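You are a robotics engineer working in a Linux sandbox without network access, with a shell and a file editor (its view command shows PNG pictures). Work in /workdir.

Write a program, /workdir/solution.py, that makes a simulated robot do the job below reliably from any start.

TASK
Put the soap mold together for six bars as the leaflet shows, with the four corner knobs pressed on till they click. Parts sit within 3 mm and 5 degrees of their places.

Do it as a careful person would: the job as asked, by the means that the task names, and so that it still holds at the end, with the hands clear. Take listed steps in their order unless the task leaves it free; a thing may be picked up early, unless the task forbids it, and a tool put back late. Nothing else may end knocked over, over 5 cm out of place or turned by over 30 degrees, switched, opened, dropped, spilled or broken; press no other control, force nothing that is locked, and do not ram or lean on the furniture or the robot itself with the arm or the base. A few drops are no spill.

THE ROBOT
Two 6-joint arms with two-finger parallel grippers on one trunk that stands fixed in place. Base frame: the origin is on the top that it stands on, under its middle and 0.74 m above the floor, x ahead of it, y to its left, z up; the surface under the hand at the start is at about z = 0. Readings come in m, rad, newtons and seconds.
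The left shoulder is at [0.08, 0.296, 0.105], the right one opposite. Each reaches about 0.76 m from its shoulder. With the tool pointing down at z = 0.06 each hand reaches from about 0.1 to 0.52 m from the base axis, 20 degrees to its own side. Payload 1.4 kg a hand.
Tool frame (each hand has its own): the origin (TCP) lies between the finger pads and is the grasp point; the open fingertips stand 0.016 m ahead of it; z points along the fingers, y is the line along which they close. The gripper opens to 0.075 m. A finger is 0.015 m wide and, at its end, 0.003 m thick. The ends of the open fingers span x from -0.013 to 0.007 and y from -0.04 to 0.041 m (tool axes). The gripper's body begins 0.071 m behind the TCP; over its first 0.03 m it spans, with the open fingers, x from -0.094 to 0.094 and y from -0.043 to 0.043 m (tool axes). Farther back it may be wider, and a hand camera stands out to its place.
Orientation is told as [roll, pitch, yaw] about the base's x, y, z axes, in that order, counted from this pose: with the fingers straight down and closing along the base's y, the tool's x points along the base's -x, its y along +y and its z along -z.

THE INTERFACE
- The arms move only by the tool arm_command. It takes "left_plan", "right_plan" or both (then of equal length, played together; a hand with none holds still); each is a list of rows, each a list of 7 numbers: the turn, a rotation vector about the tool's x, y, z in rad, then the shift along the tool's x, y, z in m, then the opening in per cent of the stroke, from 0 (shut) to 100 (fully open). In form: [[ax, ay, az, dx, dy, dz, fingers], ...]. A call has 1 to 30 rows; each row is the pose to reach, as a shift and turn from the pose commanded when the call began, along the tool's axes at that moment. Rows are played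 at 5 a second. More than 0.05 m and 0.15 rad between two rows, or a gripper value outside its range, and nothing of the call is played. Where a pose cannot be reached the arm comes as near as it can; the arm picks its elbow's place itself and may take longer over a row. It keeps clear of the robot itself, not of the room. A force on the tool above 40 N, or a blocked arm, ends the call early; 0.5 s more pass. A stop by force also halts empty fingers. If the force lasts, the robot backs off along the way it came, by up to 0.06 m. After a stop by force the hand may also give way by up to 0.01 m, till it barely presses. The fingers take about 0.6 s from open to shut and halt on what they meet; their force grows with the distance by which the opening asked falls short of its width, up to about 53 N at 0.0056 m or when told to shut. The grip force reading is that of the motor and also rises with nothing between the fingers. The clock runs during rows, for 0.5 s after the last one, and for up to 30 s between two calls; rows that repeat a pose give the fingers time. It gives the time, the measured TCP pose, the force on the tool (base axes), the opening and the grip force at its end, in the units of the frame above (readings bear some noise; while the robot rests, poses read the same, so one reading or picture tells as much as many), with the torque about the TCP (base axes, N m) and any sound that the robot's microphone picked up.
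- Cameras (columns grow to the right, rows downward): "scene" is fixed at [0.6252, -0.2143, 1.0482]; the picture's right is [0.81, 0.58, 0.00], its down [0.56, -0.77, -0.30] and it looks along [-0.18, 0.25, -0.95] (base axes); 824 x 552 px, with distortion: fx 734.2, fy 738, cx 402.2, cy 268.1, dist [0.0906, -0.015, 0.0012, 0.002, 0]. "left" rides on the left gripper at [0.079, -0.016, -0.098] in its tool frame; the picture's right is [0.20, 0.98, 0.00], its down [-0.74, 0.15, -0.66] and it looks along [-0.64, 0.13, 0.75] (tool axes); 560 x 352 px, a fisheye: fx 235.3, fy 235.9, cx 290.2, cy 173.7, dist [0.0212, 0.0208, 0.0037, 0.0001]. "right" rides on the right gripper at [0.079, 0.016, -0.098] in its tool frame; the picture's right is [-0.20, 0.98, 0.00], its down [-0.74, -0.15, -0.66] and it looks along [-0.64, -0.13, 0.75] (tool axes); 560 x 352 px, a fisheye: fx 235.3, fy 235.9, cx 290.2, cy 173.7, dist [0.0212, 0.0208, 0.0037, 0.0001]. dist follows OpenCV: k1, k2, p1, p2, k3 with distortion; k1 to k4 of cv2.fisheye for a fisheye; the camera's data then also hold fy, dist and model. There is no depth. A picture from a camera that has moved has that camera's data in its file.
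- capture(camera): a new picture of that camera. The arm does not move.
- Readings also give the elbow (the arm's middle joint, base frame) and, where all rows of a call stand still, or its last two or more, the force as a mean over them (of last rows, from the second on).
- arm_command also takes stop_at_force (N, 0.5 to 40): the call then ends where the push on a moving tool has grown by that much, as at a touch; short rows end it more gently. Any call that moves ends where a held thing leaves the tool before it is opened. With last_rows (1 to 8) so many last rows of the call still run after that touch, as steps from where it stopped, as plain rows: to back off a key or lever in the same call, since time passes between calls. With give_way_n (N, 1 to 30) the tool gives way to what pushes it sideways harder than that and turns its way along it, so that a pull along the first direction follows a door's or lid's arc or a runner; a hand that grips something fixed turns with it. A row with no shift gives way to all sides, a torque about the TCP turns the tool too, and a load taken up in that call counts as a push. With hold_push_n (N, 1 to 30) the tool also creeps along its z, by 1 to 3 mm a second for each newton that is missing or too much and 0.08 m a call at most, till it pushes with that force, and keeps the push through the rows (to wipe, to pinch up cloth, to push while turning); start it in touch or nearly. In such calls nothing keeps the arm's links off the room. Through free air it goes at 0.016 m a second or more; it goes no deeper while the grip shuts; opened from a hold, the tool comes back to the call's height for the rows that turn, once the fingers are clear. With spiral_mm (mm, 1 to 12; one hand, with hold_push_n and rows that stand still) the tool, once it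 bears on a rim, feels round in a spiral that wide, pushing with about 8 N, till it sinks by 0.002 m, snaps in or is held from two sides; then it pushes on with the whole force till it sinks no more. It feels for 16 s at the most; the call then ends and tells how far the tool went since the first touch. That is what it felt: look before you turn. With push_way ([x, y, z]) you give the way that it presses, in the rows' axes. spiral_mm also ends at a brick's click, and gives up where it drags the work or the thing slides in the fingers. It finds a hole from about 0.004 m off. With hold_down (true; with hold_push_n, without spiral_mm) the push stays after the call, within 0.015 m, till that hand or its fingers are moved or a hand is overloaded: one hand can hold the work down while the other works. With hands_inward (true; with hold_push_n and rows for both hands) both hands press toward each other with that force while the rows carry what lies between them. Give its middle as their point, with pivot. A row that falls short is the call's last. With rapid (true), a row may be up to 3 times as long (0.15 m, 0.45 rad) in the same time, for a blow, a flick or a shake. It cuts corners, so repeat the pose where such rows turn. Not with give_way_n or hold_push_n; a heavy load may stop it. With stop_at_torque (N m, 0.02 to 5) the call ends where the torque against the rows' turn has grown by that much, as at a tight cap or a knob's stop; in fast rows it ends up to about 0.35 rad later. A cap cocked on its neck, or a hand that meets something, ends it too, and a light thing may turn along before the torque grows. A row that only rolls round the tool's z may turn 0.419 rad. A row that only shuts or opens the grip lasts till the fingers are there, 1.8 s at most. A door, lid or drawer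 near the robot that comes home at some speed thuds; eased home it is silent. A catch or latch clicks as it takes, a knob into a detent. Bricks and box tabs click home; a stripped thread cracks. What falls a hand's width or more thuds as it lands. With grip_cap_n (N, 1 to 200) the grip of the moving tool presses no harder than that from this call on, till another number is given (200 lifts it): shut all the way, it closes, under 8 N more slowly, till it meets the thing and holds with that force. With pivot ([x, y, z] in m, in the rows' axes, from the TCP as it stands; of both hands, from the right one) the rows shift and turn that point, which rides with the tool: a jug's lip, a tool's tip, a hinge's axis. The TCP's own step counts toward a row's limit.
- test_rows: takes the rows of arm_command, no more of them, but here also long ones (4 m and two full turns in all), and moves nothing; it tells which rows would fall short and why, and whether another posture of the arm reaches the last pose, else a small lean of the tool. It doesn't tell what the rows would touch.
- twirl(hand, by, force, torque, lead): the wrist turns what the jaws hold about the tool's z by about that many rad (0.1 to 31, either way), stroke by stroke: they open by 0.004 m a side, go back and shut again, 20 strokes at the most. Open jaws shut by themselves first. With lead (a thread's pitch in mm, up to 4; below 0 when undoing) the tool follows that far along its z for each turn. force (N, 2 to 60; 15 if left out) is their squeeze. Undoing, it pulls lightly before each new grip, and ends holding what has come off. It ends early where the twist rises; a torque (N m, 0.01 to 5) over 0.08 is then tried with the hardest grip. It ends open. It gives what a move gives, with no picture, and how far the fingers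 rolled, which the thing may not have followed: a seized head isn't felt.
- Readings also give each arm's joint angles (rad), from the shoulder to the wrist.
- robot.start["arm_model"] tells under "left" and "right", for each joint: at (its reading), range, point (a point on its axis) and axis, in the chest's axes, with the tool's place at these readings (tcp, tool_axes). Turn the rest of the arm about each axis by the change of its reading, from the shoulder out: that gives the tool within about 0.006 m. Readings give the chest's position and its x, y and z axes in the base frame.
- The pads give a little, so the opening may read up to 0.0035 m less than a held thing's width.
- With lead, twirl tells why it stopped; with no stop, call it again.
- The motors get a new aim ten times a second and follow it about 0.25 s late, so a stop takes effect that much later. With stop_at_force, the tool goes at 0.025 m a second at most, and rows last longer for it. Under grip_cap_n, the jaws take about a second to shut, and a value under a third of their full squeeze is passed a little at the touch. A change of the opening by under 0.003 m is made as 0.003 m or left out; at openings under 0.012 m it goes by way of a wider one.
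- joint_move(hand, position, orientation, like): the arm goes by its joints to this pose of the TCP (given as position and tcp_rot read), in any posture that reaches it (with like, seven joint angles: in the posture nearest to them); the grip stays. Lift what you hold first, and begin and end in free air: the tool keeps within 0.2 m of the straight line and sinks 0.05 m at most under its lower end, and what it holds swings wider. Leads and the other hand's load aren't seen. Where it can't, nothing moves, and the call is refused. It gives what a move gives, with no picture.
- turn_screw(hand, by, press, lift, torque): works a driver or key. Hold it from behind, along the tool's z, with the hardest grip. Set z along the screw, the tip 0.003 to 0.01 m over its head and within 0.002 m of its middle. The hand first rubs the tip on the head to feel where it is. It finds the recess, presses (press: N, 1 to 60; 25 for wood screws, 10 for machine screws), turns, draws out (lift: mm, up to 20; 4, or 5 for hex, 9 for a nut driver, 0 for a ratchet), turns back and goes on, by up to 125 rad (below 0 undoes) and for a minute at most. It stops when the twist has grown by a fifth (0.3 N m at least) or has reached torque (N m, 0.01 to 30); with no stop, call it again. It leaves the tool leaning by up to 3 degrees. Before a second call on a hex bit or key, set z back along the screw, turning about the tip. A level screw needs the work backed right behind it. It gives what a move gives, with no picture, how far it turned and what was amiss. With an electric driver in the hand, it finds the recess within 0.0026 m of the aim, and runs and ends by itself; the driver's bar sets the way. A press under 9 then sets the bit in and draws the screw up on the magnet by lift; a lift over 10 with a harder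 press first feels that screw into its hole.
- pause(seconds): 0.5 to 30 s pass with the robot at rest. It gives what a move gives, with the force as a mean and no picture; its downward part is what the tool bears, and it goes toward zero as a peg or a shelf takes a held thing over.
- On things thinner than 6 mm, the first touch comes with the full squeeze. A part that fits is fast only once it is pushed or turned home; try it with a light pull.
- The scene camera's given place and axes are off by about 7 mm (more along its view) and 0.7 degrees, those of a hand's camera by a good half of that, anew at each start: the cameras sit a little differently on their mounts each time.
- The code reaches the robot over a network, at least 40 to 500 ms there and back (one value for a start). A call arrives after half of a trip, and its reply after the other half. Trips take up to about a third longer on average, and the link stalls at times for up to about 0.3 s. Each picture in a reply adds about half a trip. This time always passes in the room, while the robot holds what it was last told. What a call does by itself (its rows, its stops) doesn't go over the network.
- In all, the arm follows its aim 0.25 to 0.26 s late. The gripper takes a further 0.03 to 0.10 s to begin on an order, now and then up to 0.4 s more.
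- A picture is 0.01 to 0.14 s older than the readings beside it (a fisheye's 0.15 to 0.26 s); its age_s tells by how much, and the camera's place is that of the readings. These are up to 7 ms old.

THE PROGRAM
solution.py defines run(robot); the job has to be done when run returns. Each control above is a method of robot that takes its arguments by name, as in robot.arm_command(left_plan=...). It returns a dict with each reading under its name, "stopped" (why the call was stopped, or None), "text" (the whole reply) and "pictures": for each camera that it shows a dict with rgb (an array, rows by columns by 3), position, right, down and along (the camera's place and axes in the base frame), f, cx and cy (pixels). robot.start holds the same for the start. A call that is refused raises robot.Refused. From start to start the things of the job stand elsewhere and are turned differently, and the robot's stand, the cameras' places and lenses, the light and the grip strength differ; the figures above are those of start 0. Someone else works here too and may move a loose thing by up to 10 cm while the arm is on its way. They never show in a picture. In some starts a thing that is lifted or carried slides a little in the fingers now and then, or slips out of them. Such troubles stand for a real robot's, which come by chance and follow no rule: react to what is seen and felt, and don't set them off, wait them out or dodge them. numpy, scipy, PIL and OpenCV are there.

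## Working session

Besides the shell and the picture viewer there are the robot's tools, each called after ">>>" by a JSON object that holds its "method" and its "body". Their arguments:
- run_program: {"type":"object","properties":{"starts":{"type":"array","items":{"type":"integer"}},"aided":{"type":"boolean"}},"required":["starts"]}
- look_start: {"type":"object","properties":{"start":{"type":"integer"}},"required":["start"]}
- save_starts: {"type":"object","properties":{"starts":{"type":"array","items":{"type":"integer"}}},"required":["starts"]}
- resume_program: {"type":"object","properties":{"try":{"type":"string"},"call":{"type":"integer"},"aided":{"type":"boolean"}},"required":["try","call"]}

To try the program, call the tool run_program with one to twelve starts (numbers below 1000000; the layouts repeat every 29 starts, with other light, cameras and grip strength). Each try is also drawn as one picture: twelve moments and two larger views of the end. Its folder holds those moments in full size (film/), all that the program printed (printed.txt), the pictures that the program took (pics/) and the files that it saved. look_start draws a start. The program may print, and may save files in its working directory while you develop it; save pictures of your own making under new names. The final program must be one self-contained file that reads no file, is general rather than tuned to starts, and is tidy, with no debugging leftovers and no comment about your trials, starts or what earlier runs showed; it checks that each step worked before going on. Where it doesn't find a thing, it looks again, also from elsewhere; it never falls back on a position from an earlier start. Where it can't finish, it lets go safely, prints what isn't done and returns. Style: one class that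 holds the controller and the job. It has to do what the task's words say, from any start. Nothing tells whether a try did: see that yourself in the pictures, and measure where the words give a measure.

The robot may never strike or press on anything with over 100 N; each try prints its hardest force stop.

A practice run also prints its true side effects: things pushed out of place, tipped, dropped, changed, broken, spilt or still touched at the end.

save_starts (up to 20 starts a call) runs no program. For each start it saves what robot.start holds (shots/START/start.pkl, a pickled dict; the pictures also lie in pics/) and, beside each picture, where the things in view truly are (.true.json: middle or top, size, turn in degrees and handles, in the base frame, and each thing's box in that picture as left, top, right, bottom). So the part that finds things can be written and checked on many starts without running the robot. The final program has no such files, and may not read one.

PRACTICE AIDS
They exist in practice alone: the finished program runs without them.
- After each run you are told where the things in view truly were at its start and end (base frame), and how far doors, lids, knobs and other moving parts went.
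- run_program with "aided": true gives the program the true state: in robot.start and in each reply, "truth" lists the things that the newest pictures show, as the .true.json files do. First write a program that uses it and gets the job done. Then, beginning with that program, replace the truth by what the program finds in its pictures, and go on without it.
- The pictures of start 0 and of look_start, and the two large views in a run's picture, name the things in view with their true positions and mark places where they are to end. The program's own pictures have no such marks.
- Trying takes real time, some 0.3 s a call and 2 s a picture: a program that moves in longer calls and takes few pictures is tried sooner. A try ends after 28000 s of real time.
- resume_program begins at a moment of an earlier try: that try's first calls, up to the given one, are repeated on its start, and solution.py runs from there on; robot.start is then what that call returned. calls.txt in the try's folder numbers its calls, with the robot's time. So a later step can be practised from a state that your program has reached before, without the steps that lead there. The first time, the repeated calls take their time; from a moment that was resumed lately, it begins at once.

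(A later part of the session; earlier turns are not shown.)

```bash
cd /workdir; wc -l src/*.py; cat src/a_head.py
```

```text
   522 src/a_head.py
   384 src/b_see.py
   279 src/c_move.py
   701 src/d_job.py
     4 src/e_tail.py
  1890 total
"""Puts the six-bar soap mold together: long walls, short walls, long divider, cross dividers, corner knobs.

Everything the cameras see is matched edge by edge against a model of the parts. One Kalman filter holds the poses
of the things together with the errors of the arms and cameras, so each look also calibrates the arm that took it.
"""
from itertools import product
from types import SimpleNamespace as Data

import cv2
import numpy as np
from numpy.linalg import inv, norm
from scipy.spatial.transform import Rotation

MM, DEG = 1e-3, np.pi / 180
X, Y, Z = 0, 1, 2
EYE = np.eye(4)
SIGNS = (-1, 1)


def mesh(*ranges):
    """All combinations of the values, one a row."""
    return np.array(list(product(*ranges)), float)


def piecewise(function, rows, size=400):
    """Applies a function to many rows a few at a time, which spares memory."""
    return np.concatenate([function(rows[first:first + size]) for first in range(0, max(len(rows), 1), size)])


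# ---------------------------------------------------------------- poses (all of these also take stacks of poses)

def shift(x=0., y=0., z=0.):
    place = np.stack(np.broadcast_arrays(x, y, z), -1)
    pose = np.tile(EYE, place.shape[:-1] + (1, 1))
    pose[..., :3, 3] = place
    return pose


def spin(axis, angle):
    pose = np.tile(EYE, np.shape(angle) + (1, 1))
    i, j = (axis + 1) % 3, (axis + 2) % 3
    pose[..., i, i] = pose[..., j, j] = np.cos(angle)
    pose[..., j, i] = np.sin(angle)
    pose[..., i, j] = -pose[..., j, i]
    return pose


def planar(x, y, yaw, z=0.):
    return shift(x, y, z) @ spin(Z, yaw)


def from_vector(vector):
    """The pose that a rotation vector followed by a position stands for."""
    pose = shift(*np.moveaxis(vector[..., 3:], -1, 0))
    pose[..., :3, :3] = Rotation.from_rotvec(vector[..., :3]).as_matrix()
    return pose


def to_vector(pose):
    return np.concatenate([Rotation.from_matrix(pose[..., :3, :3]).as_rotvec(), pose[..., :3, 3]], -1)


def carry(pose, points):
    return points @ pose[..., :3, :3].swapaxes(-1, -2) + pose[..., None, :3, 3]


def yaw_of(pose):
    return np.arctan2(pose[..., 1, 0], pose[..., 0, 0])


def level(pose):
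    return planar(*pose[:2, 3], yaw_of(pose))


def wrap(angle, period=2 * np.pi):
    return (angle + period / 2) % period - period / 2


def between(start, end, share):
    """Poses on the straight way from start to end."""
    return start @ from_vector(np.multiply.outer(share, to_vector(inv(start) @ end)))


def spread(turn, move):
    """Standard deviations of a pose, from degrees about and millimetres along its axes."""
    return np.r_[np.broadcast_to(turn, 3) * DEG, np.broadcast_to(move, 3) * MM]


# ---------------------------------------------------------------- the arms

SIDE, OTHER = {'left': 1, 'right': -1}, {'left': 'right', 'right': 'left'}
FEET = np.array([(0.06, 0.3, 0), (0.06, -0.3, 0), (0, 0, 0)])
BODY = [(FEET[2] + [0.015, 0, 0], FEET[2] + [-0.13, 0, 0.6], 0.048)] + [rod for foot in FEET[:2] for rod in (
    (foot, foot + [0, 0, 0.106], 0.068), (foot + [0, -0.073, 0.031], foot + [0, 0.073, 0.031], 0.05))]
DOWN = np.diag([-1., 1., -1., 1.])
AXES = [Z, Y, Y, Y, X, Z]
LINKS = [shift(0.02), shift(z=0.264), shift(-0.06, 0, 0.245), shift(z=0.074), shift(z=0.0353), shift(0.044, 0, 0.131)]
LOWEST = np.array([-2.57, -1.53, 0.33, -1.53, -1.53, -2.05])
HIGHEST = np.array([2.57, 2.05, 3.05, 1.53, 1.53, 2.05])
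STIFFNESS = np.array([80, 80, 80, 10, 10, 10])


def root_of(hand):
    return np.array([0.06, 0.3 * SIDE[hand], 0.105])


def pointing(yaw, tilt):
    """The tool turned to a heading and tipped that far forward from straight down."""
    return spin(Z, yaw) @ spin(Y, -np.asarray(tilt)) @ DOWN


def arm_frames(hand, joints):
    """The frames of the six joints and of the tool."""
    pose, frames = shift(*root_of(hand)), []
    for index, (axis, link) in enumerate(zip(AXES, LINKS)):
        frames.append(pose @ spin(axis, joints[..., index]))
        pose = frames[-1] @ link
    return np.stack(frames + [pose], -3)


def joints_for(hand, pose):
    """Elbow-up joint angles for a tool pose; out of reach, those of the stretched arm."""
    wrist = pose[..., :3, 3] - 0.1663 * pose[..., :3, Z] - 0.044 * pose[..., :3, X] - root_of(hand)
    heading = np.arctan2(wrist[..., Y], wrist[..., X])
    turn = spin(Z, -heading) @ pose
    pitch = np.arctan2(turn[..., 0, 2], turn[..., 2, 2]) % (2 * np.pi)
    out = np.hypot(wrist[..., X], wrist[..., Y]) - 0.02 - 0.074 * np.sin(pitch)
    up = wrist[..., Z] - 0.074 * np.cos(pitch)
    upper, fore = 0.264, np.hypot(0.245, 0.06)
    bend = np.arccos(np.clip((out ** 2 + up ** 2 - upper ** 2 - fore ** 2) / (2 * upper * fore), -1, 1))
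    shoulder = np.arctan2(out, up) - np.arctan2(fore * np.sin(bend), upper + fore * np.cos(bend))
    elbow = bend + np.arctan2(0.06, 0.245)
    return np.stack([heading, shoulder, elbow, pitch - shoulder - elbow, -np.arcsin(np.clip(turn[..., 1, 2], -1, 1)),
                     np.arctan2(turn[..., 1, 0], turn[..., 1, 1])], -1)


def windup(hand, joints, point, force):
    """How far the soft joints have to be commanded beyond their place to push with a force at a point."""
    links = arm_frames(hand, joints)
    return np.cross(links[range(6), :3, AXES], point - links[:6, :3, 3]) @ force / STIFFNESS


def slack(joints):
    """How far the tightest joint is from its limit; the elbow counts half, as it straightens fast."""
    return np.minimum((joints - LOWEST) * [1, 1, 0.5, 1, 1, 1], HIGHEST - joints).min(-1)


def gripper_boxes(gap):
    """The fingers, slice by slice, and the gripper's body, in the tool frame."""
    slices = ((16, 6, -6, 3), (6, -6, -16, 6), (-6, -18, -26, 11), (-18, -30, -36, 17), (-30, -44, -48, 24),
              (-44, -60, -54, 25))
    fingers = [(far, 8, side * gap / MM / 2, side * (gap / MM / 2 + thick), back, front)
               for front, back, far, thick in slices for side in SIGNS]
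    return as_boxes(fingers + [(-94, 7, -45, 45, -100, -60)])


def arm_balls(hand, joints, gap):
    """Balls that cover an arm: their middles and radii, the fingers' first."""
    fingers = [(x, side * (gap / MM / 2 + y), z, radius) for side in SIGNS for x, y, z, radius in
               ((2, 1, 12, 4), (-4, 2, 2, 5), (3, 2, 2, 5), (-12, 4, -10, 7), (1, 4, -10, 7), (-22, 7, -24, 10),
                (-2, 7, -24, 10), (-34, 12, -44, 15), (-8, 12, -44, 15))]
    body = [(x, y, -84, 28) for x in (-72, -20) for y in (-24, 24)]
    camera = [(81, -16 * SIDE[hand], -101, 22), (45, -10 * SIDE[hand], -105, 14), (-44, 0, -128, 40)]
    links = {6: fingers + body + camera, 4: [(0, 0, 0, 42)], 3: [(0, 0, 0, 42)],
             2: [(0, 0, 0, 50), (-55, 0, 60, 42), (-60, 0, 120, 36), (-60, 0, 180, 36)],
             1: [(0, 0, 130, 42), (0, 0, 195, 42)]}
    frames = arm_frames(hand, joints)
    middles = [carry(frames[..., link, :, :], np.array(balls)[:, :3] * MM) for link, balls in links.items()]
    return np.concatenate(middles, -2), np.array([ball[3] for balls in links.values() for ball in balls]) * MM


# ---------------------------------------------------------------- shapes (dimensions in millimetres)

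def as_boxes(rows):
    """Rows of (x, x, y, y, z, z) as pairs of lowest and highest corners in metres."""
    return np.sort(np.array(rows, float).reshape(-1, 3, 2), 2).swapaxes(1, 2) * MM


def along_lines(lines, step=MM):
    """Points along line segments, with the step from each to the next."""
    points, steps = [], []
    for start, end in lines:
        count = max(1, round(norm(end - start) / step))
        points.append(start + np.outer((np.arange(count) + 0.5) / count, end - start))
        steps.append(np.tile((end - start) / count, (count, 1)))
    return np.concatenate(points), np.concatenate(steps)


def solid(rows, plain=()):
    """A union of boxes with points on its edges. The plain boxes only hide and obstruct."""
    boxes, unit, lines = as_boxes(rows), np.eye(3, dtype=bool), []
    for (low, high), axis in product(boxes, range(3)):
        for pick in product((False, True), repeat=2):
            start = np.where(np.insert(pick, axis, False), high, low)
            lines.append((start, np.where(unit[axis], high, start)))
    points, steps = along_lines(lines)
    across = np.roll(steps > 0, 1, 1), np.roll(steps > 0, 2, 1)
    filled = 0
    for a, b in product(SIGNS, SIGNS):
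        probe = (points + 0.1 * MM * (a * across[0] + b * across[1]))[:, None]
        filled = filled + ((probe > boxes[:, 0]) & (probe < boxes[:, 1])).all(2).any(1)
    edge = filled % 2 == 1
    return Data(points=points[edge], steps=steps[edge], boxes=as_boxes(list(rows) + list(plain)), kind='solid')


def wireframe(lines, rows=()):
    points, steps = along_lines(np.array(lines, float).reshape(-1, 2, 3) * MM)
    return Data(points=points, steps=steps, boxes=as_boxes(rows), kind='wire')


def plate(thickness, *bands):
    """An upright plate along x, standing on z = 0, from bands (x, x, z, z) that are mirrored about its middle."""
    shape = solid([(side * x0, side * x1, -thickness / 2, thickness / 2, z0, z1)
                   for x0, x1, z0, z1 in bands for side in SIGNS])
    shape.thickness, shape.half = thickness * MM, shape.boxes[..., X].max()
    return shape


def base_shape():
    rows, pins = [(-110, 110, -76, 76, 3, 22)], []
    post = [(-6, 10, -6, 10)] + [fin for s in SIGNS for fin in ((-14, -6, 3.9 * s, 7.1 * s), (3.9 * s, 7.1 * s, -14, -6))]
    for a, b in product(SIGNS, SIGNS):
        rows += [(a * (90 + x0), a * (90 + x1), b * (56 + y0), b * (56 + y1), 22, 72.5) for x0, x1, y0, y1 in post]
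        pins.append((a * 87, a * 93, b * 53, b * 59, 72.5, 83))
    return solid(rows, pins)


def leaflet_shape():
    """The leaflet's easel: the outline of its printed face, and steps that enclose it."""
    corners = [(-210, -90, 3), (210, -90, 3), (210, 55, 262), (-210, 55, 262)]
    steps = [(-210, 210, -97 + 147 * z / 265, 97, z, z + 26.5) for z in np.arange(10) * 26.5]
    return wireframe([corners[i - 1] + corners[i] for i in range(4)], steps)


def finger_shape(hand):
    """The outline of the open fingers as their own camera sees it."""
    lines = np.array([(-0.3, 37, 15.4, -51.3, 39.2, -48.8), (7.6, 40.8, 9, 7.3, 45.4, -15.2),
                      (7.8, 45.4, -15.4, 7.7, 61.5, -53.9), (-1.9, -34.5, 11.6, -42.1, -36.4, -34.4),
                      (8.8, -37.8, 7.9, 8.1, -42.2, -12.6), (8.8, -41, -12.6, 8.6, -55.4, -46.6),
                      (7.4, -57.9, -47, 7.8, -57.9, -67.1), (6.5, -14.1, -63.7, 5.7, -2.7, -63.5),
                      (-0.9, 0.6, -70.2, -0.9, 28.7, -70.2), (9.7, 36.7, 9.1, 9.6, 39.3, 9.5),
                      (9.3, -37.6, 9.7, 8.9, -34.5, 10.3)])
    return wireframe(lines * np.tile([1, -SIDE[hand], 1], 2))


FLOOR, POST_TOP, PIN_TOP, BOARD_TOP = 22 * MM, 72.5 * MM, 83 * MM, 10 * MM
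KNOB_RADIUS, KNOB_HALF = 14.5 * MM, 8.5 * MM
POSTS = np.array([(a * 90 * MM, b * 56 * MM, POST_TOP) for a, b in product(SIGNS, SIGNS)])
KNOB = Data(boxes=as_boxes([(-13.5, 13.5, -7, 7, -8.5, 8.5), (-7, 7, -13.5, 13.5, -8.5, 8.5),
                            (-11, 11, -11, 11, -8.5, 8.5)]), kind='knob', thickness=2 * KNOB_RADIUS)
KNOBS = [f'knob {index}' for index in range(4)]
PLATES = {
    'long wall': plate(6, (0, 83, 0, 35.7), (0, 26.35, 35.7, 50), (31.65, 83, 35.7, 50)),
    'short wall': plate(6, (0, 49, 0, 35.7), (2.65, 49, 35.7, 50)),
    'long divider': plate(4, (0, 86.3, 0, 24.6), (0, 26.4, 24.6, 50), (31.6, 86.3, 24.6, 50), (86.3, 93, 36.3, 50)),
    'cross divider': plate(4, (2.65, 52.15, 0, 25.8), (0, 52.15, 25.8, 50), (52.15, 59, 36.3, 50), (0, 16.8, 50, 70))}
STANDS = {
    'long board': [(kind, planar(0, y * MM, 0, BOARD_TOP)) for kind, y in
                   (('long wall', -65), ('long wall', 5), ('long divider', 75))],
    'short board': [(kind, planar(x * MM, 45 * MM, 90 * DEG, BOARD_TOP)) for kind, x in
                    (('short wall', -72), ('short wall', -20), ('cross divider', 32), ('cross divider', 84))]}
SEATS = {
    'long wall': [planar(0, side * 56 * MM, 0, FLOOR) for side in SIGNS],
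    'short wall': [planar(side * 90 * MM, 0, 90 * DEG, FLOOR) for side in SIGNS],
    'long divider': [planar(0, 0, 0, FLOOR)],
    'cross divider': [planar(side * 29 * MM, 0, 90 * DEG, FLOOR) for side in SIGNS],
    'knob': [shift(*post + [0, 0, KNOB_HALF]) for post in POSTS]}


def clips_of(part):
    """The board that a plate comes on, and its pose there."""
    board = 'long board' if part.startswith('long') else 'short board'
    return board, STANDS[board][int(part[-1])][1]


def board_shape(name):
    """A parts board with the clips that its plates stand in."""
    rows = [(-115, 115, -120, 120, 0, 10)]
    for (kind, stand), a, b in product(STANDS[name], SIGNS, SIGNS):
        half = PLATES[kind].thickness / MM / 2
        clip = np.array([(a * 27.4, b * (half + 1.4), 0), (a * 42.6, b * (half + 7.2), 14)])
        rows.append((carry(stand, clip * MM) / MM).T.round(3).ravel())
    return solid(rows)


def knob_outline(eye):
    """Points on the edges of a knob that is seen from the eye, with their steps."""
    angles = np.linspace(0, 2 * np.pi, 90, endpoint=False)
    outward = np.c_[np.cos(angles), np.sin(angles), 0 * angles]
    radius, half = KNOB_RADIUS - 0.3 * MM, KNOB_HALF - 0.4 * MM  # its rims are rounded
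    near = outward @ eye > radius
    points, steps = [], []
    for side in SIGNS:
        rim = outward[near | (side * eye[Z] > half)]
        points.append(radius * rim + [0, 0, side * half])
        steps.append(np.cross([0, 0, MM], rim))
    for flank in radius * outward[near != np.roll(near, 1)]:
        more = along_lines([(flank - [0, 0, half], flank + [0, 0, half])])
        points.append(more[0])
        steps.append(more[1])
    return np.concatenate(points), np.concatenate(steps)


def knob_height(tilt):
    """How high a knob's middle is over what it rests on."""
    return KNOB_RADIUS * abs(np.sin(tilt)) + KNOB_HALF * abs(np.cos(tilt))


def hidden(points, eye, boxes, skin=0.2 * MM):
    """Which of the points the boxes hide from the eye."""
    def crossed(ends, boxes):
        ray = (eye - ends)[:, None] + 1e-12
        a, b = (boxes[:, 0] + skin - ends[:, None]) / ray, (boxes[:, 1] - skin - ends[:, None]) / ray
        enter, leave = np.minimum(a, b).max(2), np.maximum(a, b).min(2)
        return ((enter < leave) & (leave > 0) & (enter < 1)).any(1)

    suspect = crossed(points, np.array([[boxes[:, 0].min(0), boxes[:, 1].max(0)]]))
    suspect[suspect] = crossed(points[suspect], boxes)
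    return suspect


def distance_to(boxes, points):
    """Signed distance from each point to the nearest box."""
    beyond = np.maximum(boxes[:, 0] - points[..., None, :], points[..., None, :] - boxes[:, 1])
    return (norm(np.maximum(beyond, 0), axis=-1) + np.minimum(beyond.max(-1), 0)).min(-1)


def distance_to_rod(points, start, end):
    share = np.clip((points - start) @ (end - start) / norm(end - start) ** 2, 0, 1)
    return norm(points - start - share[..., None] * (end - start), axis=-1)


# ---------------------------------------------------------------- pictures

def camera_pose(shot):
    pose = shift(*shot['position'])
    pose[:3, :3] = Rotation.from_matrix(np.c_[shot['right'], shot['down'], shot['along']]).as_matrix()
    return pose


def develop(camera, shot):
    """A picture with its lens data and a smoothed copy in which dark and bright edges weigh more alike."""
    rgb = np.asarray(shot['rgb'], np.float32)
    return Data(camera=camera, lens=shot, rgb=rgb, size=np.array(rgb.shape[1::-1]), gaps=None, odds={},
                smooth=cv2.GaussianBlur(rgb, (0, 0), 0.7))


def project(picture, points):
    """Pixels of points that are given in the camera's frame."""
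    lens = picture.lens
    k = lens['dist']
    x, y, z = np.moveaxis(points, -1, 0)
    if lens['model'] == 'fisheye':
        radius = np.hypot(x, y) + 1e-9
        angle = np.arctan2(radius, z)
        square = np.minimum(angle * angle, 2.5)
        scale = angle * (1 + square * (k[0] + square * (k[1] + square * (k[2] + square * k[3])))) / radius
        u, v = x * scale, y * scale
    else:
        x, y = x / np.maximum(z, 1e-3), y / np.maximum(z, 1e-3)
        square = np.minimum(x * x + y * y, 1.5)
        scale = 1 + square * (k[0] + square * (k[1] + square * k[4]))
        u = x * scale + 2 * k[2] * x * y + k[3] * (square + 2 * x * x)
        v = y * scale + k[2] * (square + 2 * y * y) + 2 * k[3] * x * y
    return np.stack([lens['f'] * u + lens['cx'], lens['fy'] * v + lens['cy']], -1)


def in_view(picture, pixels):
    inside = ((pixels > 2) & (pixels < picture.size - 3)).all(-1)
    if picture.lens['model'] == 'fisheye':
        inside &= norm(pixels - [picture.lens['cx'], picture.lens['cy']], axis=-1) < 1.15 * picture.lens['f']
    return inside


def sample(image, pixels, how=cv2.INTER_LINEAR):
    return cv2.remap(image, pixels.astype(np.float32), None, how, borderMode=cv2.BORDER_REPLICATE)


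def nearest_edges(picture, pixels, normals, reach):
    """For each pixel, how far along its normal the best edge lies, and how clear that edge is (0 to 1)."""
    offsets = np.arange(-reach - 1, reach + 1.01, 0.5)
    line = pixels[:, None] + offsets[:, None] * normals[:, None]
    tangent = normals[:, None, ::-1] * [1, -1]
    profile = sum(sample(picture.smooth, line + side * tangent, cv2.INTER_CUBIC) for side in (-1, 0, 1)) / 3
    slope = np.sqrt(((profile[:, 2:] - profile[:, :-2]) ** 2).mean(2))
    before, peak, after, offsets = slope[:, :-2], slope[:, 1:-1], slope[:, 2:], offsets[2:-2]
    merit = np.where((peak > before) & (peak >= after), np.sqrt(peak), 0) * np.exp(-(offsets / reach) ** 2 / 0.72)
    best = np.arange(len(pixels)), merit.argmax(1)
    fine = 0.25 * (before - after)[best] / np.minimum((before - 2 * peak + after)[best], -1e-6)
    clear = np.clip((peak[best] - 1) / 5, 0, 1) * (merit[best] > 0)
    return offsets[best[1]] + np.clip(fine, -0.5, 0.5), clear


def edge_gaps(picture):
    """For eight directions of the normal, each pixel's distance to the next edge of about that direction."""
    if picture.gaps is None:
        image = cv2.GaussianBlur(picture.smooth, (0, 0), 0.8)
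        dx, dy = cv2.Sobel(image, -1, 1, 0), cv2.Sobel(image, -1, 0, 1)
        edges = cv2.Canny(dx.astype(np.int16), dy.astype(np.int16), 14, 32, L2gradient=True) > 0
        angle = np.arctan2(2 * (dx * dy).sum(2), (dx * dx - dy * dy).sum(2)) / 2
        picture.gaps = np.stack([
            cv2.distanceTransform(np.uint8(~edges | (abs(wrap(angle - k * np.pi / 8, np.pi)) > 0.36)), cv2.DIST_L2, 3)
            for k in range(8)])
    return picture.gaps


def edge_odds(picture, blur):
    """How much nearer than usual each pixel is to an edge of each direction."""
    if blur not in picture.odds:
        near = np.exp(-0.5 * (np.minimum(edge_gaps(picture), 50) / blur) ** 2)
        picture.odds[blur] = np.float16(near - 0.7 * np.stack([cv2.blur(layer, (41, 41)) for layer in near]))
    return picture.odds[blur]


def colour_cues(rgb, table):
    """Per pixel, how much it looks like the boards' wood, the walls' green, white plastic or print, and its darkness."""
    red, green, blue = np.moveaxis(np.float32(rgb / table), -1, 0) + 0.05
    grey = np.minimum(green, 1.15 * blue)
    paper = cv2.morphologyEx(grey, cv2.MORPH_CLOSE, np.ones((9, 9)))
    return {'wood': np.clip(np.minimum(red - blue, 4 * (red - green) + 0.2) / red / 0.4, 0, 1),
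            'green': np.clip((green - np.maximum(red, blue)) / green / 0.12, 0, 1),
            'white': np.clip(np.log(np.minimum(red, grey)), -0.1, 0.5),
            'print': np.clip((paper - grey) / paper / 0.15 - 0.3, 0, 1) * np.clip((paper - 0.95) / 0.15, 0, 1),
            'dark': -np.log(np.maximum(red, np.maximum(green, blue)))}


def rim_pattern(cue, height, half_x, half_y, width=0.015):
    """Patches (cue, height, x, y, half sizes, weight) that favour a rectangle which has the cue and ends there."""
    return [patch for side, out in product(SIGNS, SIGNS) for patch in (
        (cue, height, side * (half_x + out * width / 2), 0, width / 2, half_y, -out / 4),
        (cue, height, 0, side * (half_y + out * width / 2), half_x, width / 2, -out / 4))]


def board_pattern(name):
    walls = [(stand[:2, 3], abs(stand[:2, X]) * PLATES[kind].half + 0.006) for kind, stand in STANDS[name]
             if 'wall' in kind]
    return rim_pattern('wood', BOARD_TOP, 0.115, 0.12) + [('green', 0.045, *at, *half, 0.3) for at, half in walls]


PATTERNS = {
    'base': rim_pattern('white', FLOOR, 0.11, 0.076) + [('print', FLOOR, 0, 0, 0.12, 0.09, -0.5)],
    'long board': board_pattern('long board'),
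    'short board': board_pattern('short board'),
    'leaflet': [('white', 0, 0, -0.09 - out * 0.01, 0.21, 0.01, -out) for out in SIGNS]
    + [('print', 0, 0, -0.135, 0.21, 0.04, -3)]
    + [patch for z in (0.03, 0.06, 0.09, 0.15, 0.2) for patch in (
        ('print', z, 0, 0.555 * z - 0.097, 0.2, 0.016, 1), ('print', z, -0.24, 0.555 * z - 0.097, 0.025, 0.016, -0.2),
        ('print', z, 0.24, 0.555 * z - 0.097, 0.025, 0.016, -0.2))]}
SHAPES = {'base': base_shape(), 'long board': board_shape('long board'), 'short board': board_shape('short board'),
          'leaflet': leaflet_shape()}
PLAY, TOOL_PLAY = np.full(6, 0.3 * DEG), spread(0.1, 0.8)
IN_CLIPS = spread((1.5, 0.1, 0.5), (1.5, 0.6, 0.1))
GRIPPED = spread((0.8, 0.4, 0.8), (0.8, 1, 0.8))
SLIPPED, SLID = spread((2, 5, 2), (4, 1, 4)), spread((1, 12, 1), (12, 0.5, 15))
IN_HAND, CREEP = spread((0.2, 0.05, 0.2), 0.2), spread((0, 0, 0.1), (0.2, 0.2, 0))
GOOD_FIT = 0.45

# ---------------------------------------------------------------- grips

TILTS = np.arange(25, 56, 5) * DEG
GRIP_AT = {'long wall': -0.048, 'short wall': -0.016, 'long divider': -0.05, 'cross divider': -0.03}
HALF_TURNS = spin(Z, np.array([0, np.pi]))
HOVER = 0.075
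COMFORT = 0.2
PRESS_TILTS = np.arange(10, 36, 5) * DEG
KNOB_TILTS = np.arange(-35, 46, 5) * DEG
ANY_TILTS = np.arange(-130, 131, 10) * DEG
HEADINGS = np.arange(0, 360, 15) * DEG
KNOB_GAP = 0.046
SPARE = 0.026
LEAN = 11 * DEG
FETCH_ZONE = as_boxes([(-115, 190, -110, 110, 0, 10), (-115, 115, -120, 120, 0, 10)])
SHELF = 0.6
FOLDED, PEERING = (-0.55, 1.4, 1.35, 0, 0), (-0.3, 1.76, 1.41, 0, 0)


def plate_grips(kind):
    """Tool poses in a plate's frame, by end and tilt. From there the hand camera sees along the plate."""
    return HALF_TURNS[:, None] @ shift(GRIP_AT[kind], 0, 0.042) @ pointing(0, TILTS)


def heading_to(hand, places):
    away = places - root_of(hand)
    return np.arctan2(away[..., Y], away[..., X])


def pinching(places, headings, tilts, depth=3 * MM):
    """Tool poses that have the middle of a knob that deep between the fingertips."""
    return shift(*np.moveaxis(places, -1, 0)) @ pointing(headings, tilts) @ shift(-2 * MM, 0, depth - 16 * MM)


def backed(tools, distance):
    """Tool poses drawn back by about a distance, half along the fingers and half upward in their plane."""
    return tools @ shift(distance / 2 * tools[..., Z, X], 0, distance / 2 * (tools[..., Z, Z] - 1))


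def rim_of(name):
    """Points round the foot of the base or of a board."""
    low, high = SHAPES[name].boxes[0]
    corners = np.array([(low[X], low[Y]), (high[X], low[Y]), (high[X], high[Y]), (low[X], high[Y])])
    corners = np.c_[corners, np.full(4, 0.008)]
    return np.r_[corners, along_lines(zip(corners, np.roll(corners, 1, 0)), 0.025)[0]]


def pushed(board, length, turn, steps=8):
    """Where a board slides, step by step, when it is pushed at its back and steered round by a turn at first."""
    poses, step = [board], length / steps
    for turned in np.diff(np.clip(turn, *np.outer(SIGNS, 6 * step * np.arange(steps + 1)))):
        poses.append(poses[-1] @ planar(step, step * turned / 2, turned))
    return np.array(poses)


def towed(base, post, moves, swing=1.1, steps=8):
    """Where the base slides, step by step, while a post is moved straight: by (x, y, sense of the grip's twist)."""
    grip, yaw, poses = carry(base, post[None])[:, :2], np.full(len(moves), yaw_of(base)), []
    step = moves[:, :2] / steps
    for _ in range(steps):
        lever = spin(Z, yaw)[:, :2, :2] @ post[:2]
        trail = (lever[:, X] * step[:, Y] - lever[:, Y] * step[:, X]) / (0.13 ** 2 + post[:2] @ post[:2])
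        yaw, grip = yaw + swing * (trail + 1.4 * moves[:, 2] * norm(step, axis=1)), grip + step
        poses.append(planar(*grip.T, yaw) @ shift(-post[X], -post[Y]))
    return np.stack(poses, 1)
```

```bash
cd /workdir; cat src/b_see.py
```

```text
# ---------------------------------------------------------------- the robot and its job

OPEN = 0.075
CELL = 0.005
FLAT = (0.05, 0.05)


class MoldAssembler:
    """Sees, moves and does the job. Frames are named: the hands, their cameras and the things."""

    def __init__(self, robot):
        self.robot, self.reading = robot, robot.start
        self.random = np.random.default_rng(0)
        self.state, self.cov, self.frames = np.zeros(0), np.zeros((0, 0)), {}
        self.joints, self.offsets, self.plays, self.seen_from = {}, {}, {}, {}
        self.command, self.opening, self.trim, self.homes, self.adrift = {}, {}, {}, {}, set()
        self.barred, self.mirages, self.spotted_from, self.heard = {hand: [] for hand in SIDE}, [], None, ''
        self.board_home, self.unchecked, self.tows, self.setbacks = None, None, 0, 0
        shots = robot.start['pictures']
        self.add('scene', None, camera_pose(shots['scene']), spread(0.6, (6, 6, 12)))
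        for hand in SIDE:
            self.joints[hand] = self.seen_from[hand] = joints_for(hand, self.read_pose(hand))
            self.offsets[hand], self.plays[hand] = self.allot(np.full(6, 2.2 * DEG)), self.allot(PLAY)
            self.add(hand, None, EYE, TOOL_PLAY)
            self.add(hand + ' camera', hand, inv(self.read_pose(hand)) @ camera_pose(shots[hand]),
                     spread(0.4, (2.5, 2.5, 4)))

    # ------------------------------------------------------------ what is known

    def allot(self, sigmas):
        """Adds unknowns to the filter and returns where they are."""
        start = len(self.state)
        self.state = np.r_[self.state, 0 * sigmas]
        self.cov = np.pad(self.cov, (0, len(sigmas)))
        self.cov[start:, start:] = np.diag(sigmas ** 2)
        return slice(start, len(self.state))

    def add(self, name, parent, pose, sigmas, shape=None):
        """Puts a frame at a pose in its parent, forgetting where it was."""
        if name not in self.frames:
            self.frames[name] = Data(slot=self.allot(sigmas), shape=shape)
        frame = self.frames[name]
        frame.parent, frame.rest, frame.shape = parent, pose, shape or frame.shape
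        self.state[frame.slot] = self.cov[frame.slot] = self.cov[:, frame.slot] = 0
        self.doubt(name, sigmas)

    def doubt(self, name, sigmas, axes=EYE):
        """Makes a frame's pose less sure: about its own axes, and along them or some others that are given in it."""
        slot, root = self.frames[name].slot, np.diag(sigmas)
        root[3:] = axes[:3, :3] @ root[3:]
        self.cov[slot, slot] += root @ root.T

    def fade(self, slot, sigmas, keep):
        """Lets an error that comes and goes be forgotten in part."""
        self.state[slot] *= keep
        self.cov[slot] *= keep
        self.cov[:, slot] *= keep
        self.cov[slot, slot] += np.diag(sigmas ** 2) * (1 - keep ** 2)

    def bias(self, hand):
        return self.state[self.offsets[hand]] + self.state[self.plays[hand]]

    def pose(self, name, within=None):
        return self.locate(name)[0] if within is None else inv(self.locate(within)[0]) @ self.locate(name)[0]

    def locate(self, name):
        """A frame's true pose, and the twist about the origin that each unknown gives it."""
        if name is None:
            return EYE, np.zeros((6, len(self.state)))
        frame = self.frames[name]
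        pose, twists = self.locate(frame.parent)
        if name in SIDE:
            links = arm_frames(name, self.joints[name] + self.bias(name))
            pose, axes = links[6], links[range(6), :3, AXES]
            twists[:, self.offsets[name]] = twists[:, self.plays[name]] = np.c_[axes, np.cross(links[:6, :3, 3], axes)].T
        pose = pose @ frame.rest @ from_vector(self.state[frame.slot])
        own = twists[:, frame.slot]
        own[:3, :3] = own[3:, 3:] = pose[:3, :3]
        own[3:, :3] = np.cross(pose[:3, 3], pose[:3, :3].T).T
        return pose, twists

    def things(self):
        return [name for name, frame in self.frames.items() if frame.shape and len(frame.shape.boxes)]

    def on(self, parent):
        return [name for name in self.things() if self.frames[name].parent == parent]

    def read_pose(self, hand):
        pose = shift(*self.reading[hand + '_position'])
        pose[:3, :3] = Rotation.from_euler('xyz', self.reading[hand + '_tcp_rot']).as_matrix()
        return pose @ DOWN

    def gap(self, hand):
        return self.reading[hand + '_finger_gap']

    # ------------------------------------------------------------ matching pictures

    def snap(self, camera):
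        if camera in SIDE:
            keep = np.exp(-0.03 - norm(self.joints[camera] - self.seen_from[camera]) / 0.5)
            self.fade(self.plays[camera], PLAY, keep)
            self.fade(self.frames[camera].slot, TOOL_PLAY, keep)
            self.seen_from[camera] = self.joints[camera]
        shot = self.robot.capture(camera=camera)['pictures'][camera]
        return develop(camera + ' camera' if camera in SIDE else camera, shot)

    def concealed(self, camera, points, owner=None):
        """Which points the things or the arms hide from a camera."""
        eye = self.pose(camera)[None, :3, 3]
        gone = np.zeros(len(points), bool)
        covers = [(name, self.frames[name].shape.boxes, 0.2 * MM) for name in self.things()
                  if name != owner or self.frames[name].shape.kind == 'solid']
        for hand in SIDE:
            if self.frames[camera].parent == hand:
                covers.append((hand, gripper_boxes(self.gap(hand) + 2 * MM), -1.5 * MM))
                continue
            middles, radii = arm_balls(hand, self.joints[hand] + self.bias(hand), self.gap(hand))
            rays, ends = points - eye, middles - eye
            share = np.clip(rays @ ends.T / (rays ** 2).sum(1)[:, None], 0, 1)
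            gone |= (norm(share[..., None] * rays[:, None] - ends, axis=2) < radii + 8 * MM).any(1)
        for name, boxes, skin in covers:
            back = inv(self.pose(name))
            gone[~gone] = hidden(carry(back, points[~gone]), carry(back, eye)[0], boxes, skin)
        return gone

    def outline(self, picture, name):
        """Edge points of a thing that should show in the picture, some pixels apart, with their steps."""
        shape, view = self.frames[name].shape, self.pose(name, picture.camera)
        points, steps = knob_outline(inv(view)[:3, 3]) if shape is KNOB else (shape.points, shape.steps)
        pixels = project(picture, carry(view, points))
        pitch = norm(project(picture, carry(view, points + steps)) - pixels, axis=1)
        keep = in_view(picture, pixels) & (np.arange(len(points)) * 0.618034 % 1 < pitch / (1.5 if shape is KNOB else 4))
        if len(shape.boxes):
            keep[keep] = ~self.concealed(picture.camera, carry(self.pose(name), points[keep]), name)
        return points[keep], steps[keep]

    def imaged(self, picture, name, points, steps):
        """Where edge points fall in the picture, their normals there, and how the unknowns move them in space."""
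        (pose, twists), (camera, camera_twists) = self.locate(name), self.locate(picture.camera)
        view = inv(camera) @ pose
        seen = carry(view, points)
        pixels = project(picture, seen)
        normals = (project(picture, carry(view, points + 0.1 * steps)) - pixels)[:, ::-1] * [-1, 1]
        twists = twists - camera_twists
        turns = camera[:3, :3].T @ twists[:3]
        moves = camera[:3, :3].T @ (twists[3:] + np.cross(twists[:3].T, camera[:3, 3]).T)
        return Data(seen=seen, pixels=pixels, normals=normals / (norm(normals, axis=1)[:, None] + 1e-12),
                    twists=np.r_[turns, moves])

    def guesses(self, picture, names):
        """States that lay the outlines near edges, evolved from all that the present doubt allows."""
        values, vectors = np.linalg.eigh(self.cov)
        root = vectors * np.sqrt(np.maximum(values, 0))
        seen, normals, motion = [], [], []
        for name in names:
            points, steps = self.outline(picture, name)
            some = self.random.permutation(len(points))[:max(60, 360 // len(names))]
            edge = self.imaged(picture, name, points[some], steps[some])
            twists = (edge.twists @ root).T
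            seen.append(edge.seen)
            normals.append(edge.normals)
            motion.append(np.cross(twists[:, None, :3], edge.seen) + twists[:, None, 3:])
        seen, normals, motion = np.concatenate(seen), np.concatenate(normals), np.concatenate(motion, 1)
        if len(seen) < 20:
            return []
        swing = (motion / norm(seen, axis=1)[:, None]).reshape(len(root), -1) * picture.lens['f'] / np.sqrt(len(seen))
        squares, basis = np.linalg.eigh(swing @ swing.T)
        if squares.max() < 1.5 ** 2:
            return []
        basis, sizes = basis[:, squares > 0.25], np.sqrt(squares[squares > 0.25])
        motion = np.float32(basis.T @ motion.reshape(len(root), -1))
        sector = np.int32(np.round(np.arctan2(normals[:, 1], normals[:, 0]) * 8 / np.pi)) % 8
        crowd = 1.3 * self.random.standard_normal((1500, len(sizes)))
        for level in np.round(np.linspace(np.clip(np.log(sizes.max() / 3.75) / np.log(1.5), 0, 4), 0, 3)):
            odds = edge_odds(picture, 1.5 ** (level + 1))
            for _ in range(4):
                pixels = project(picture, np.float32(seen) + (np.float32(crowd) @ motion).reshape(len(crowd), -1, 3))
                column, row = np.moveaxis(np.int32(np.clip(pixels + 0.5, 0, picture.size - 1)), -1, 0)
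                support = np.float32(odds[sector, row, column]) * in_view(picture, pixels)
                merit = 120 * support.mean(1) - (crowd ** 2).sum(1) / 2
                best = crowd[np.argsort(-merit)[:90]]
                a, b, c = best[self.random.integers(len(best), size=(3, 400))]
                crowd = np.r_[best, a + 0.5 * (b - c)]
        distinct = []
        for one in best:
            if all(norm((one - other) * sizes) > 3 for other in distinct):
                distinct.append(one)
        return [self.state + root @ basis @ one for one in distinct[:3]]

    def refine(self, picture, names, start):
        """Pulls the outlines onto the picture's edges from a state. Leaves the filter as it was."""
        prior, self.state = self.state, start
        unit = np.eye(len(prior))
        for turn, reach in enumerate((4, 3, 3, 2, 2, 2)):
            if turn in (0, 3):
                outlines = {name: self.outline(picture, name) for name in names}
            fit = Data(information={}, quality={}, counts={}, score=0)
            pull = 0 * prior
            for name, (points, steps) in outlines.items():
                fit.counts[name], fit.quality[name] = len(points), 0
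                if len(points) < 8:
                    continue
                edge = self.imaged(picture, name, points, steps)
                miss, clear = nearest_edges(picture, edge.pixels, edge.normals, reach)
                slopes = np.stack([((project(picture, edge.seen + step) - edge.pixels) * edge.normals).sum(1) / 1e-5
                                   for step in 1e-5 * np.eye(3)], 1)
                slopes = np.c_[np.cross(edge.seen, slopes), slopes]
                weighted = slopes.T * clear / (1 + (miss / (0.35 * reach)) ** 2) / (0.5 * reach) ** 2
                fit.information[name] = edge.twists.T @ (weighted @ slopes) @ edge.twists
                pull += edge.twists.T @ (weighted @ miss)
                hits = np.sqrt(clear) * np.exp(-miss ** 2 / 1.6)
                fit.quality[name] = hits.mean()
                fit.score += 0.5 * (hits - 0.35).sum()
            information = sum(fit.information.values(), 0 * unit)
            gain = np.linalg.solve(information @ self.cov + unit, pull + information @ (self.state - prior))
            self.state = prior + self.cov @ gain
        fit.state, self.state = self.state, prior
        fit.score -= gain @ self.cov @ gain / 2
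        return fit

    def match(self, picture, names):
        starts = [self.state] + self.guesses(picture, names)
        return max((self.refine(picture, names, start) for start in starts), key=lambda fit: fit.score)

    def learn(self, picture, names, fit=None):
        """Matches things in a picture, learns from those that fit and returns their names."""
        fit = fit or self.match(picture, names)
        good = [name for name in names if fit.quality[name] > GOOD_FIT]
        if good and any(name not in good for name in fit.information):
            fit = self.refine(picture, good, fit.state)
        if good:
            information = sum(fit.information.values(), 0 * self.cov)
            cov = np.linalg.solve(self.cov @ information + np.eye(len(self.state)), self.cov)
            self.state, self.cov = fit.state, (cov + cov.T) / 2
        return good

    # ------------------------------------------------------------ searching the table

    def overhead(self, picture, cell=CELL):
        """Returns the table's grid and a function that lays a colour cue, as seen at some height, onto it."""
        grid = np.stack(np.meshgrid(np.arange(-0.1, 1.1, cell), np.arange(-0.5, 0.8, cell), indexing='ij'), -1)
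        view = inv(self.pose(picture.camera))

        def lay(image, height):
            pixels = project(picture, carry(view, np.dstack([grid, np.full(grid.shape[:2], height)])))
            return sample(image, pixels), in_view(picture, pixels)

        colours, seen = lay(picture.smooth, 0)
        colours = colours[seen & (abs(grid - [0.45, 0]) < [0.35, 0.3]).all(2)]
        tint = colours[:, 0] / (colours[:, 2] + 1)
        cues = colour_cues(picture.smooth, np.median(colours[tint < np.percentile(tint, 60)], 0))
        return grid, lambda cue, height: np.multiply(*lay(np.float32(cues[cue]), height))

    def candidates(self, picture, name, near=None):
        """The likeliest poses of a flat-standing thing, by its colours."""
        grid, lay = self.overhead(picture)
        layers = {key: lay(*key) for key in {patch[:2] for patch in PATTERNS[name]}}
        span = np.arange(-50, 51) * CELL
        best, best_yaw = np.full(grid.shape[:2], -9.), np.zeros(grid.shape[:2])
        for yaw in np.arange(0, 180 if name == 'base' else 360, 5) * DEG:
            u, v = np.add.outer(span * np.cos(yaw), span * np.sin(yaw)), np.add.outer(-span * np.sin(yaw), span * np.cos(yaw))
            kernels = dict.fromkeys(layers, 0)
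            for cue, height, x, y, half_x, half_y, weight in PATTERNS[name]:
                patch = (abs(u - x) < half_x) & (abs(v - y) < half_y)
                kernels[cue, height] += weight * patch / patch.sum()
            votes = sum(cv2.filter2D(layers[key], -1, np.float32(kernels[key]), borderType=cv2.BORDER_CONSTANT)
                        for key in layers)
            if name == 'leaflet':
                towards = self.pose(picture.camera)[:2, 3] - grid
                votes[towards @ [np.sin(yaw), -np.cos(yaw)] < 0.5 * norm(towards, axis=2)] = -9
            best, best_yaw = np.maximum(best, votes), np.where(votes > best, yaw, best_yaw)
        if near is not None:
            best[norm(grid - near, axis=2) > 0.2] = -9
        poses = []
        for _ in range(6 if name == 'leaflet' else 3):
            cell = np.unravel_index(best.argmax(), best.shape)
            poses.append(planar(*grid[cell], best_yaw[cell]))
            best[norm(grid - grid[cell], axis=2) < 0.03] = -9
        return poses

    def find(self, picture, name):
        """Searches a picture for the base, a board or the leaflet. Tells whether it is there."""
        before = self.pose(name) if name in self.things() else None
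        poses = self.candidates(picture, name, None if before is None else before[:2, 3])
        loose = spread(FLAT + (4,), (30, 25, 0.2) if name == 'leaflet' else (6, 6, 0.2))
        if before is None:
            self.add(name, None, EYE, loose, SHAPES[name])
            for index, (kind, stand) in enumerate(STANDS.get(name, ())):
                self.add(f'{kind} {index}', name, stand, IN_CLIPS, PLATES[kind])
        elif name != 'leaflet':
            period = np.pi if name == 'base' else np.pi / 2
            poses = [planar(*pose[:2, 3], yaw_of(before) + wrap(yaw_of(pose) - yaw_of(before), period))
                     for pose in poses]
        if before is None and name in STANDS:
            poses = [pose @ spin(Z, turn) for pose in poses for turn in (0, np.pi)]
        names, trials = self.family(name), []
        for pose in poses + ([] if before is None else [before]):
            self.add(name, None, pose, loose)
            trials.append((self.match(picture, names).score, pose))
        self.add(name, None, max(trials, key=lambda trial: trial[0])[1], loose)
        if name in self.learn(picture, names):
            return True
        if before is None:
            for part in names:
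                self.frames[part].shape = None
        else:
            self.add(name, None, before, loose)
        return False

    def dark_spots(self, picture):
        """Where a picture shows spots of a knob's size that are darker than all around, the likeliest first."""
        cell, height = 2 * MM, 0.016
        grid, lay = self.overhead(picture, cell)
        dark, votes = lay('dark', height), 0
        for angle in np.arange(16) * np.pi / 8:
            steps = np.outer([6 * MM, 10 * MM, 13 * MM, 22 * MM], [np.cos(angle), np.sin(angle)]) / cell
            *inside, outside = (np.roll(dark, step, (0, 1)) for step in np.int32(steps.round()))
            votes = votes + np.clip((np.max(inside, 0) + np.mean(inside, 0)) / 2 - outside, -0.2, 0.3) / 4.8
        votes = cv2.blur(votes, (3, 3)) - cv2.blur(lay('green', height) + lay('wood', height) ** 4 / 2, (9, 9))
        peaks = (votes == cv2.dilate(votes, np.ones((15, 15)))) & (votes > 0.6)
        places = np.c_[grid[peaks], np.full(peaks.sum(), height)]
        strayed = distance_to(SHAPES['short board'].boxes[:1], carry(inv(self.pose('short board')), places))
        places = places[np.argsort(np.clip(strayed - 0.03, 0, 0.4) / 2 - votes[peaks])]
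        rays = self.pose(picture.camera)[:3, 3] - places
        return places[~self.concealed(picture.camera, places) & (self.room_at(places) > 0)
                      & (rays[:, Z] > 0.45 * norm(rays, axis=1))]

    def spot_knobs(self, picture):
        """Notes, roughly, where the loose knobs are."""
        names = [name for name in KNOBS if name not in self.frames or self.frames[name].parent is None]
        for name in self.waiting('knob'):
            if name in names:
                self.frames[name].shape = None
        places = []
        for place in self.dark_spots(picture):
            if all(norm((place - other)[:2]) > 0.02 for other in places + self.mirages):
                places.append(place)
        for name, place in zip(names, places):
            self.add(name, None, shift(*place), spread(0, 4), KNOB)
        self.spotted_from = self.pose(picture.camera)[:3, 3]

    def knob_rests(self, place):
        """How a knob that was spotted at a place may lie: flat, on its side or leaning on a board's edge."""
        eye, rests = self.spotted_from, []
        board = min((self.pose(name) for name in STANDS), key=lambda pose: norm(pose[:3, 3] - place))
        local = carry(inv(board), place[None])[0, :2]
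        beyond = abs(local) - SHAPES['short board'].boxes[0, 1, :2]
        for floor, possible in ((0, beyond.max() > 0), (BOARD_TOP, beyond.max() < 0.012)):
            if possible:
                rests += [(floor, 0, 0, (0.3, 0.3))] + [(floor, yaw, 88 * DEG, (8, 2)) for yaw in HEADINGS[:12:2]]
        for axis in (X, Y):
            if -0.008 < beyond[axis] < 0.025 and beyond.max() < 0.025:
                outward = yaw_of(board) + axis * np.pi / 2 + np.pi * (local[axis] < 0)
                rests.append((0, outward, 32 * DEG, (4, 5)))
        for floor, yaw, tilt, doubt in rests:
            middle = eye + (place - eye) * (floor + knob_height(tilt) - eye[Z]) / (place - eye)[Z]
            yield shift(*middle) @ spin(Z, yaw) @ spin(Y, tilt), spread(doubt + (0,), 0)

    def hole_shows(self, picture, name):
        """Whether the face of a knob that is turned to the camera has the hole in its middle."""
        view = self.pose(name, picture.camera)
        radii, angles = np.meshgrid(np.array([1, 2, 3, 8, 10, 12]) * MM, HEADINGS)
        face = np.sign(inv(view)[Z, 3]) * KNOB_HALF
        points = np.dstack([radii * np.cos(angles), radii * np.sin(angles), 0 * radii + face])
        light = sample(picture.smooth, project(picture, carry(view, points))).mean(2)
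        log('     face', round(np.percentile(light[:, :3], 30) / np.median(light[:, 3:]), 2), np.median(light[:, 3:]), (inv(view)[:3, 3] / norm(view[:3, 3])).round(2))
        return np.percentile(light[:, :3], 30) < 0.75 * np.median(light[:, 3:])

    def make_out(self, picture, name):
        """Finds how a loose knob lies from a hand's picture. Tells whether there is one."""
        def suppose(pose, sigmas):
            self.add(name, None, pose, sigmas)
            self.doubt(name, spread(0, (doubt, doubt, 0.5)), inv(pose))

        trials, place, doubt = [], self.pose(name)[:3, 3], 4 if self.spotted_from[Z] > SHELF else 12
        for rest in self.knob_rests(place):
            suppose(*rest)
            trials.append((self.match(picture, [name]).score, rest))
        log('     rests', ' '.join(f'{np.arccos(rest[0][2, 2]) / DEG:.0f}/{rest[0][2, 3] / MM:.0f}:{score:.0f}' for score, rest in trials))
        suppose(*max(trials, key=lambda trial: trial[0])[1])
        return bool(self.learn(picture, [name]))
```

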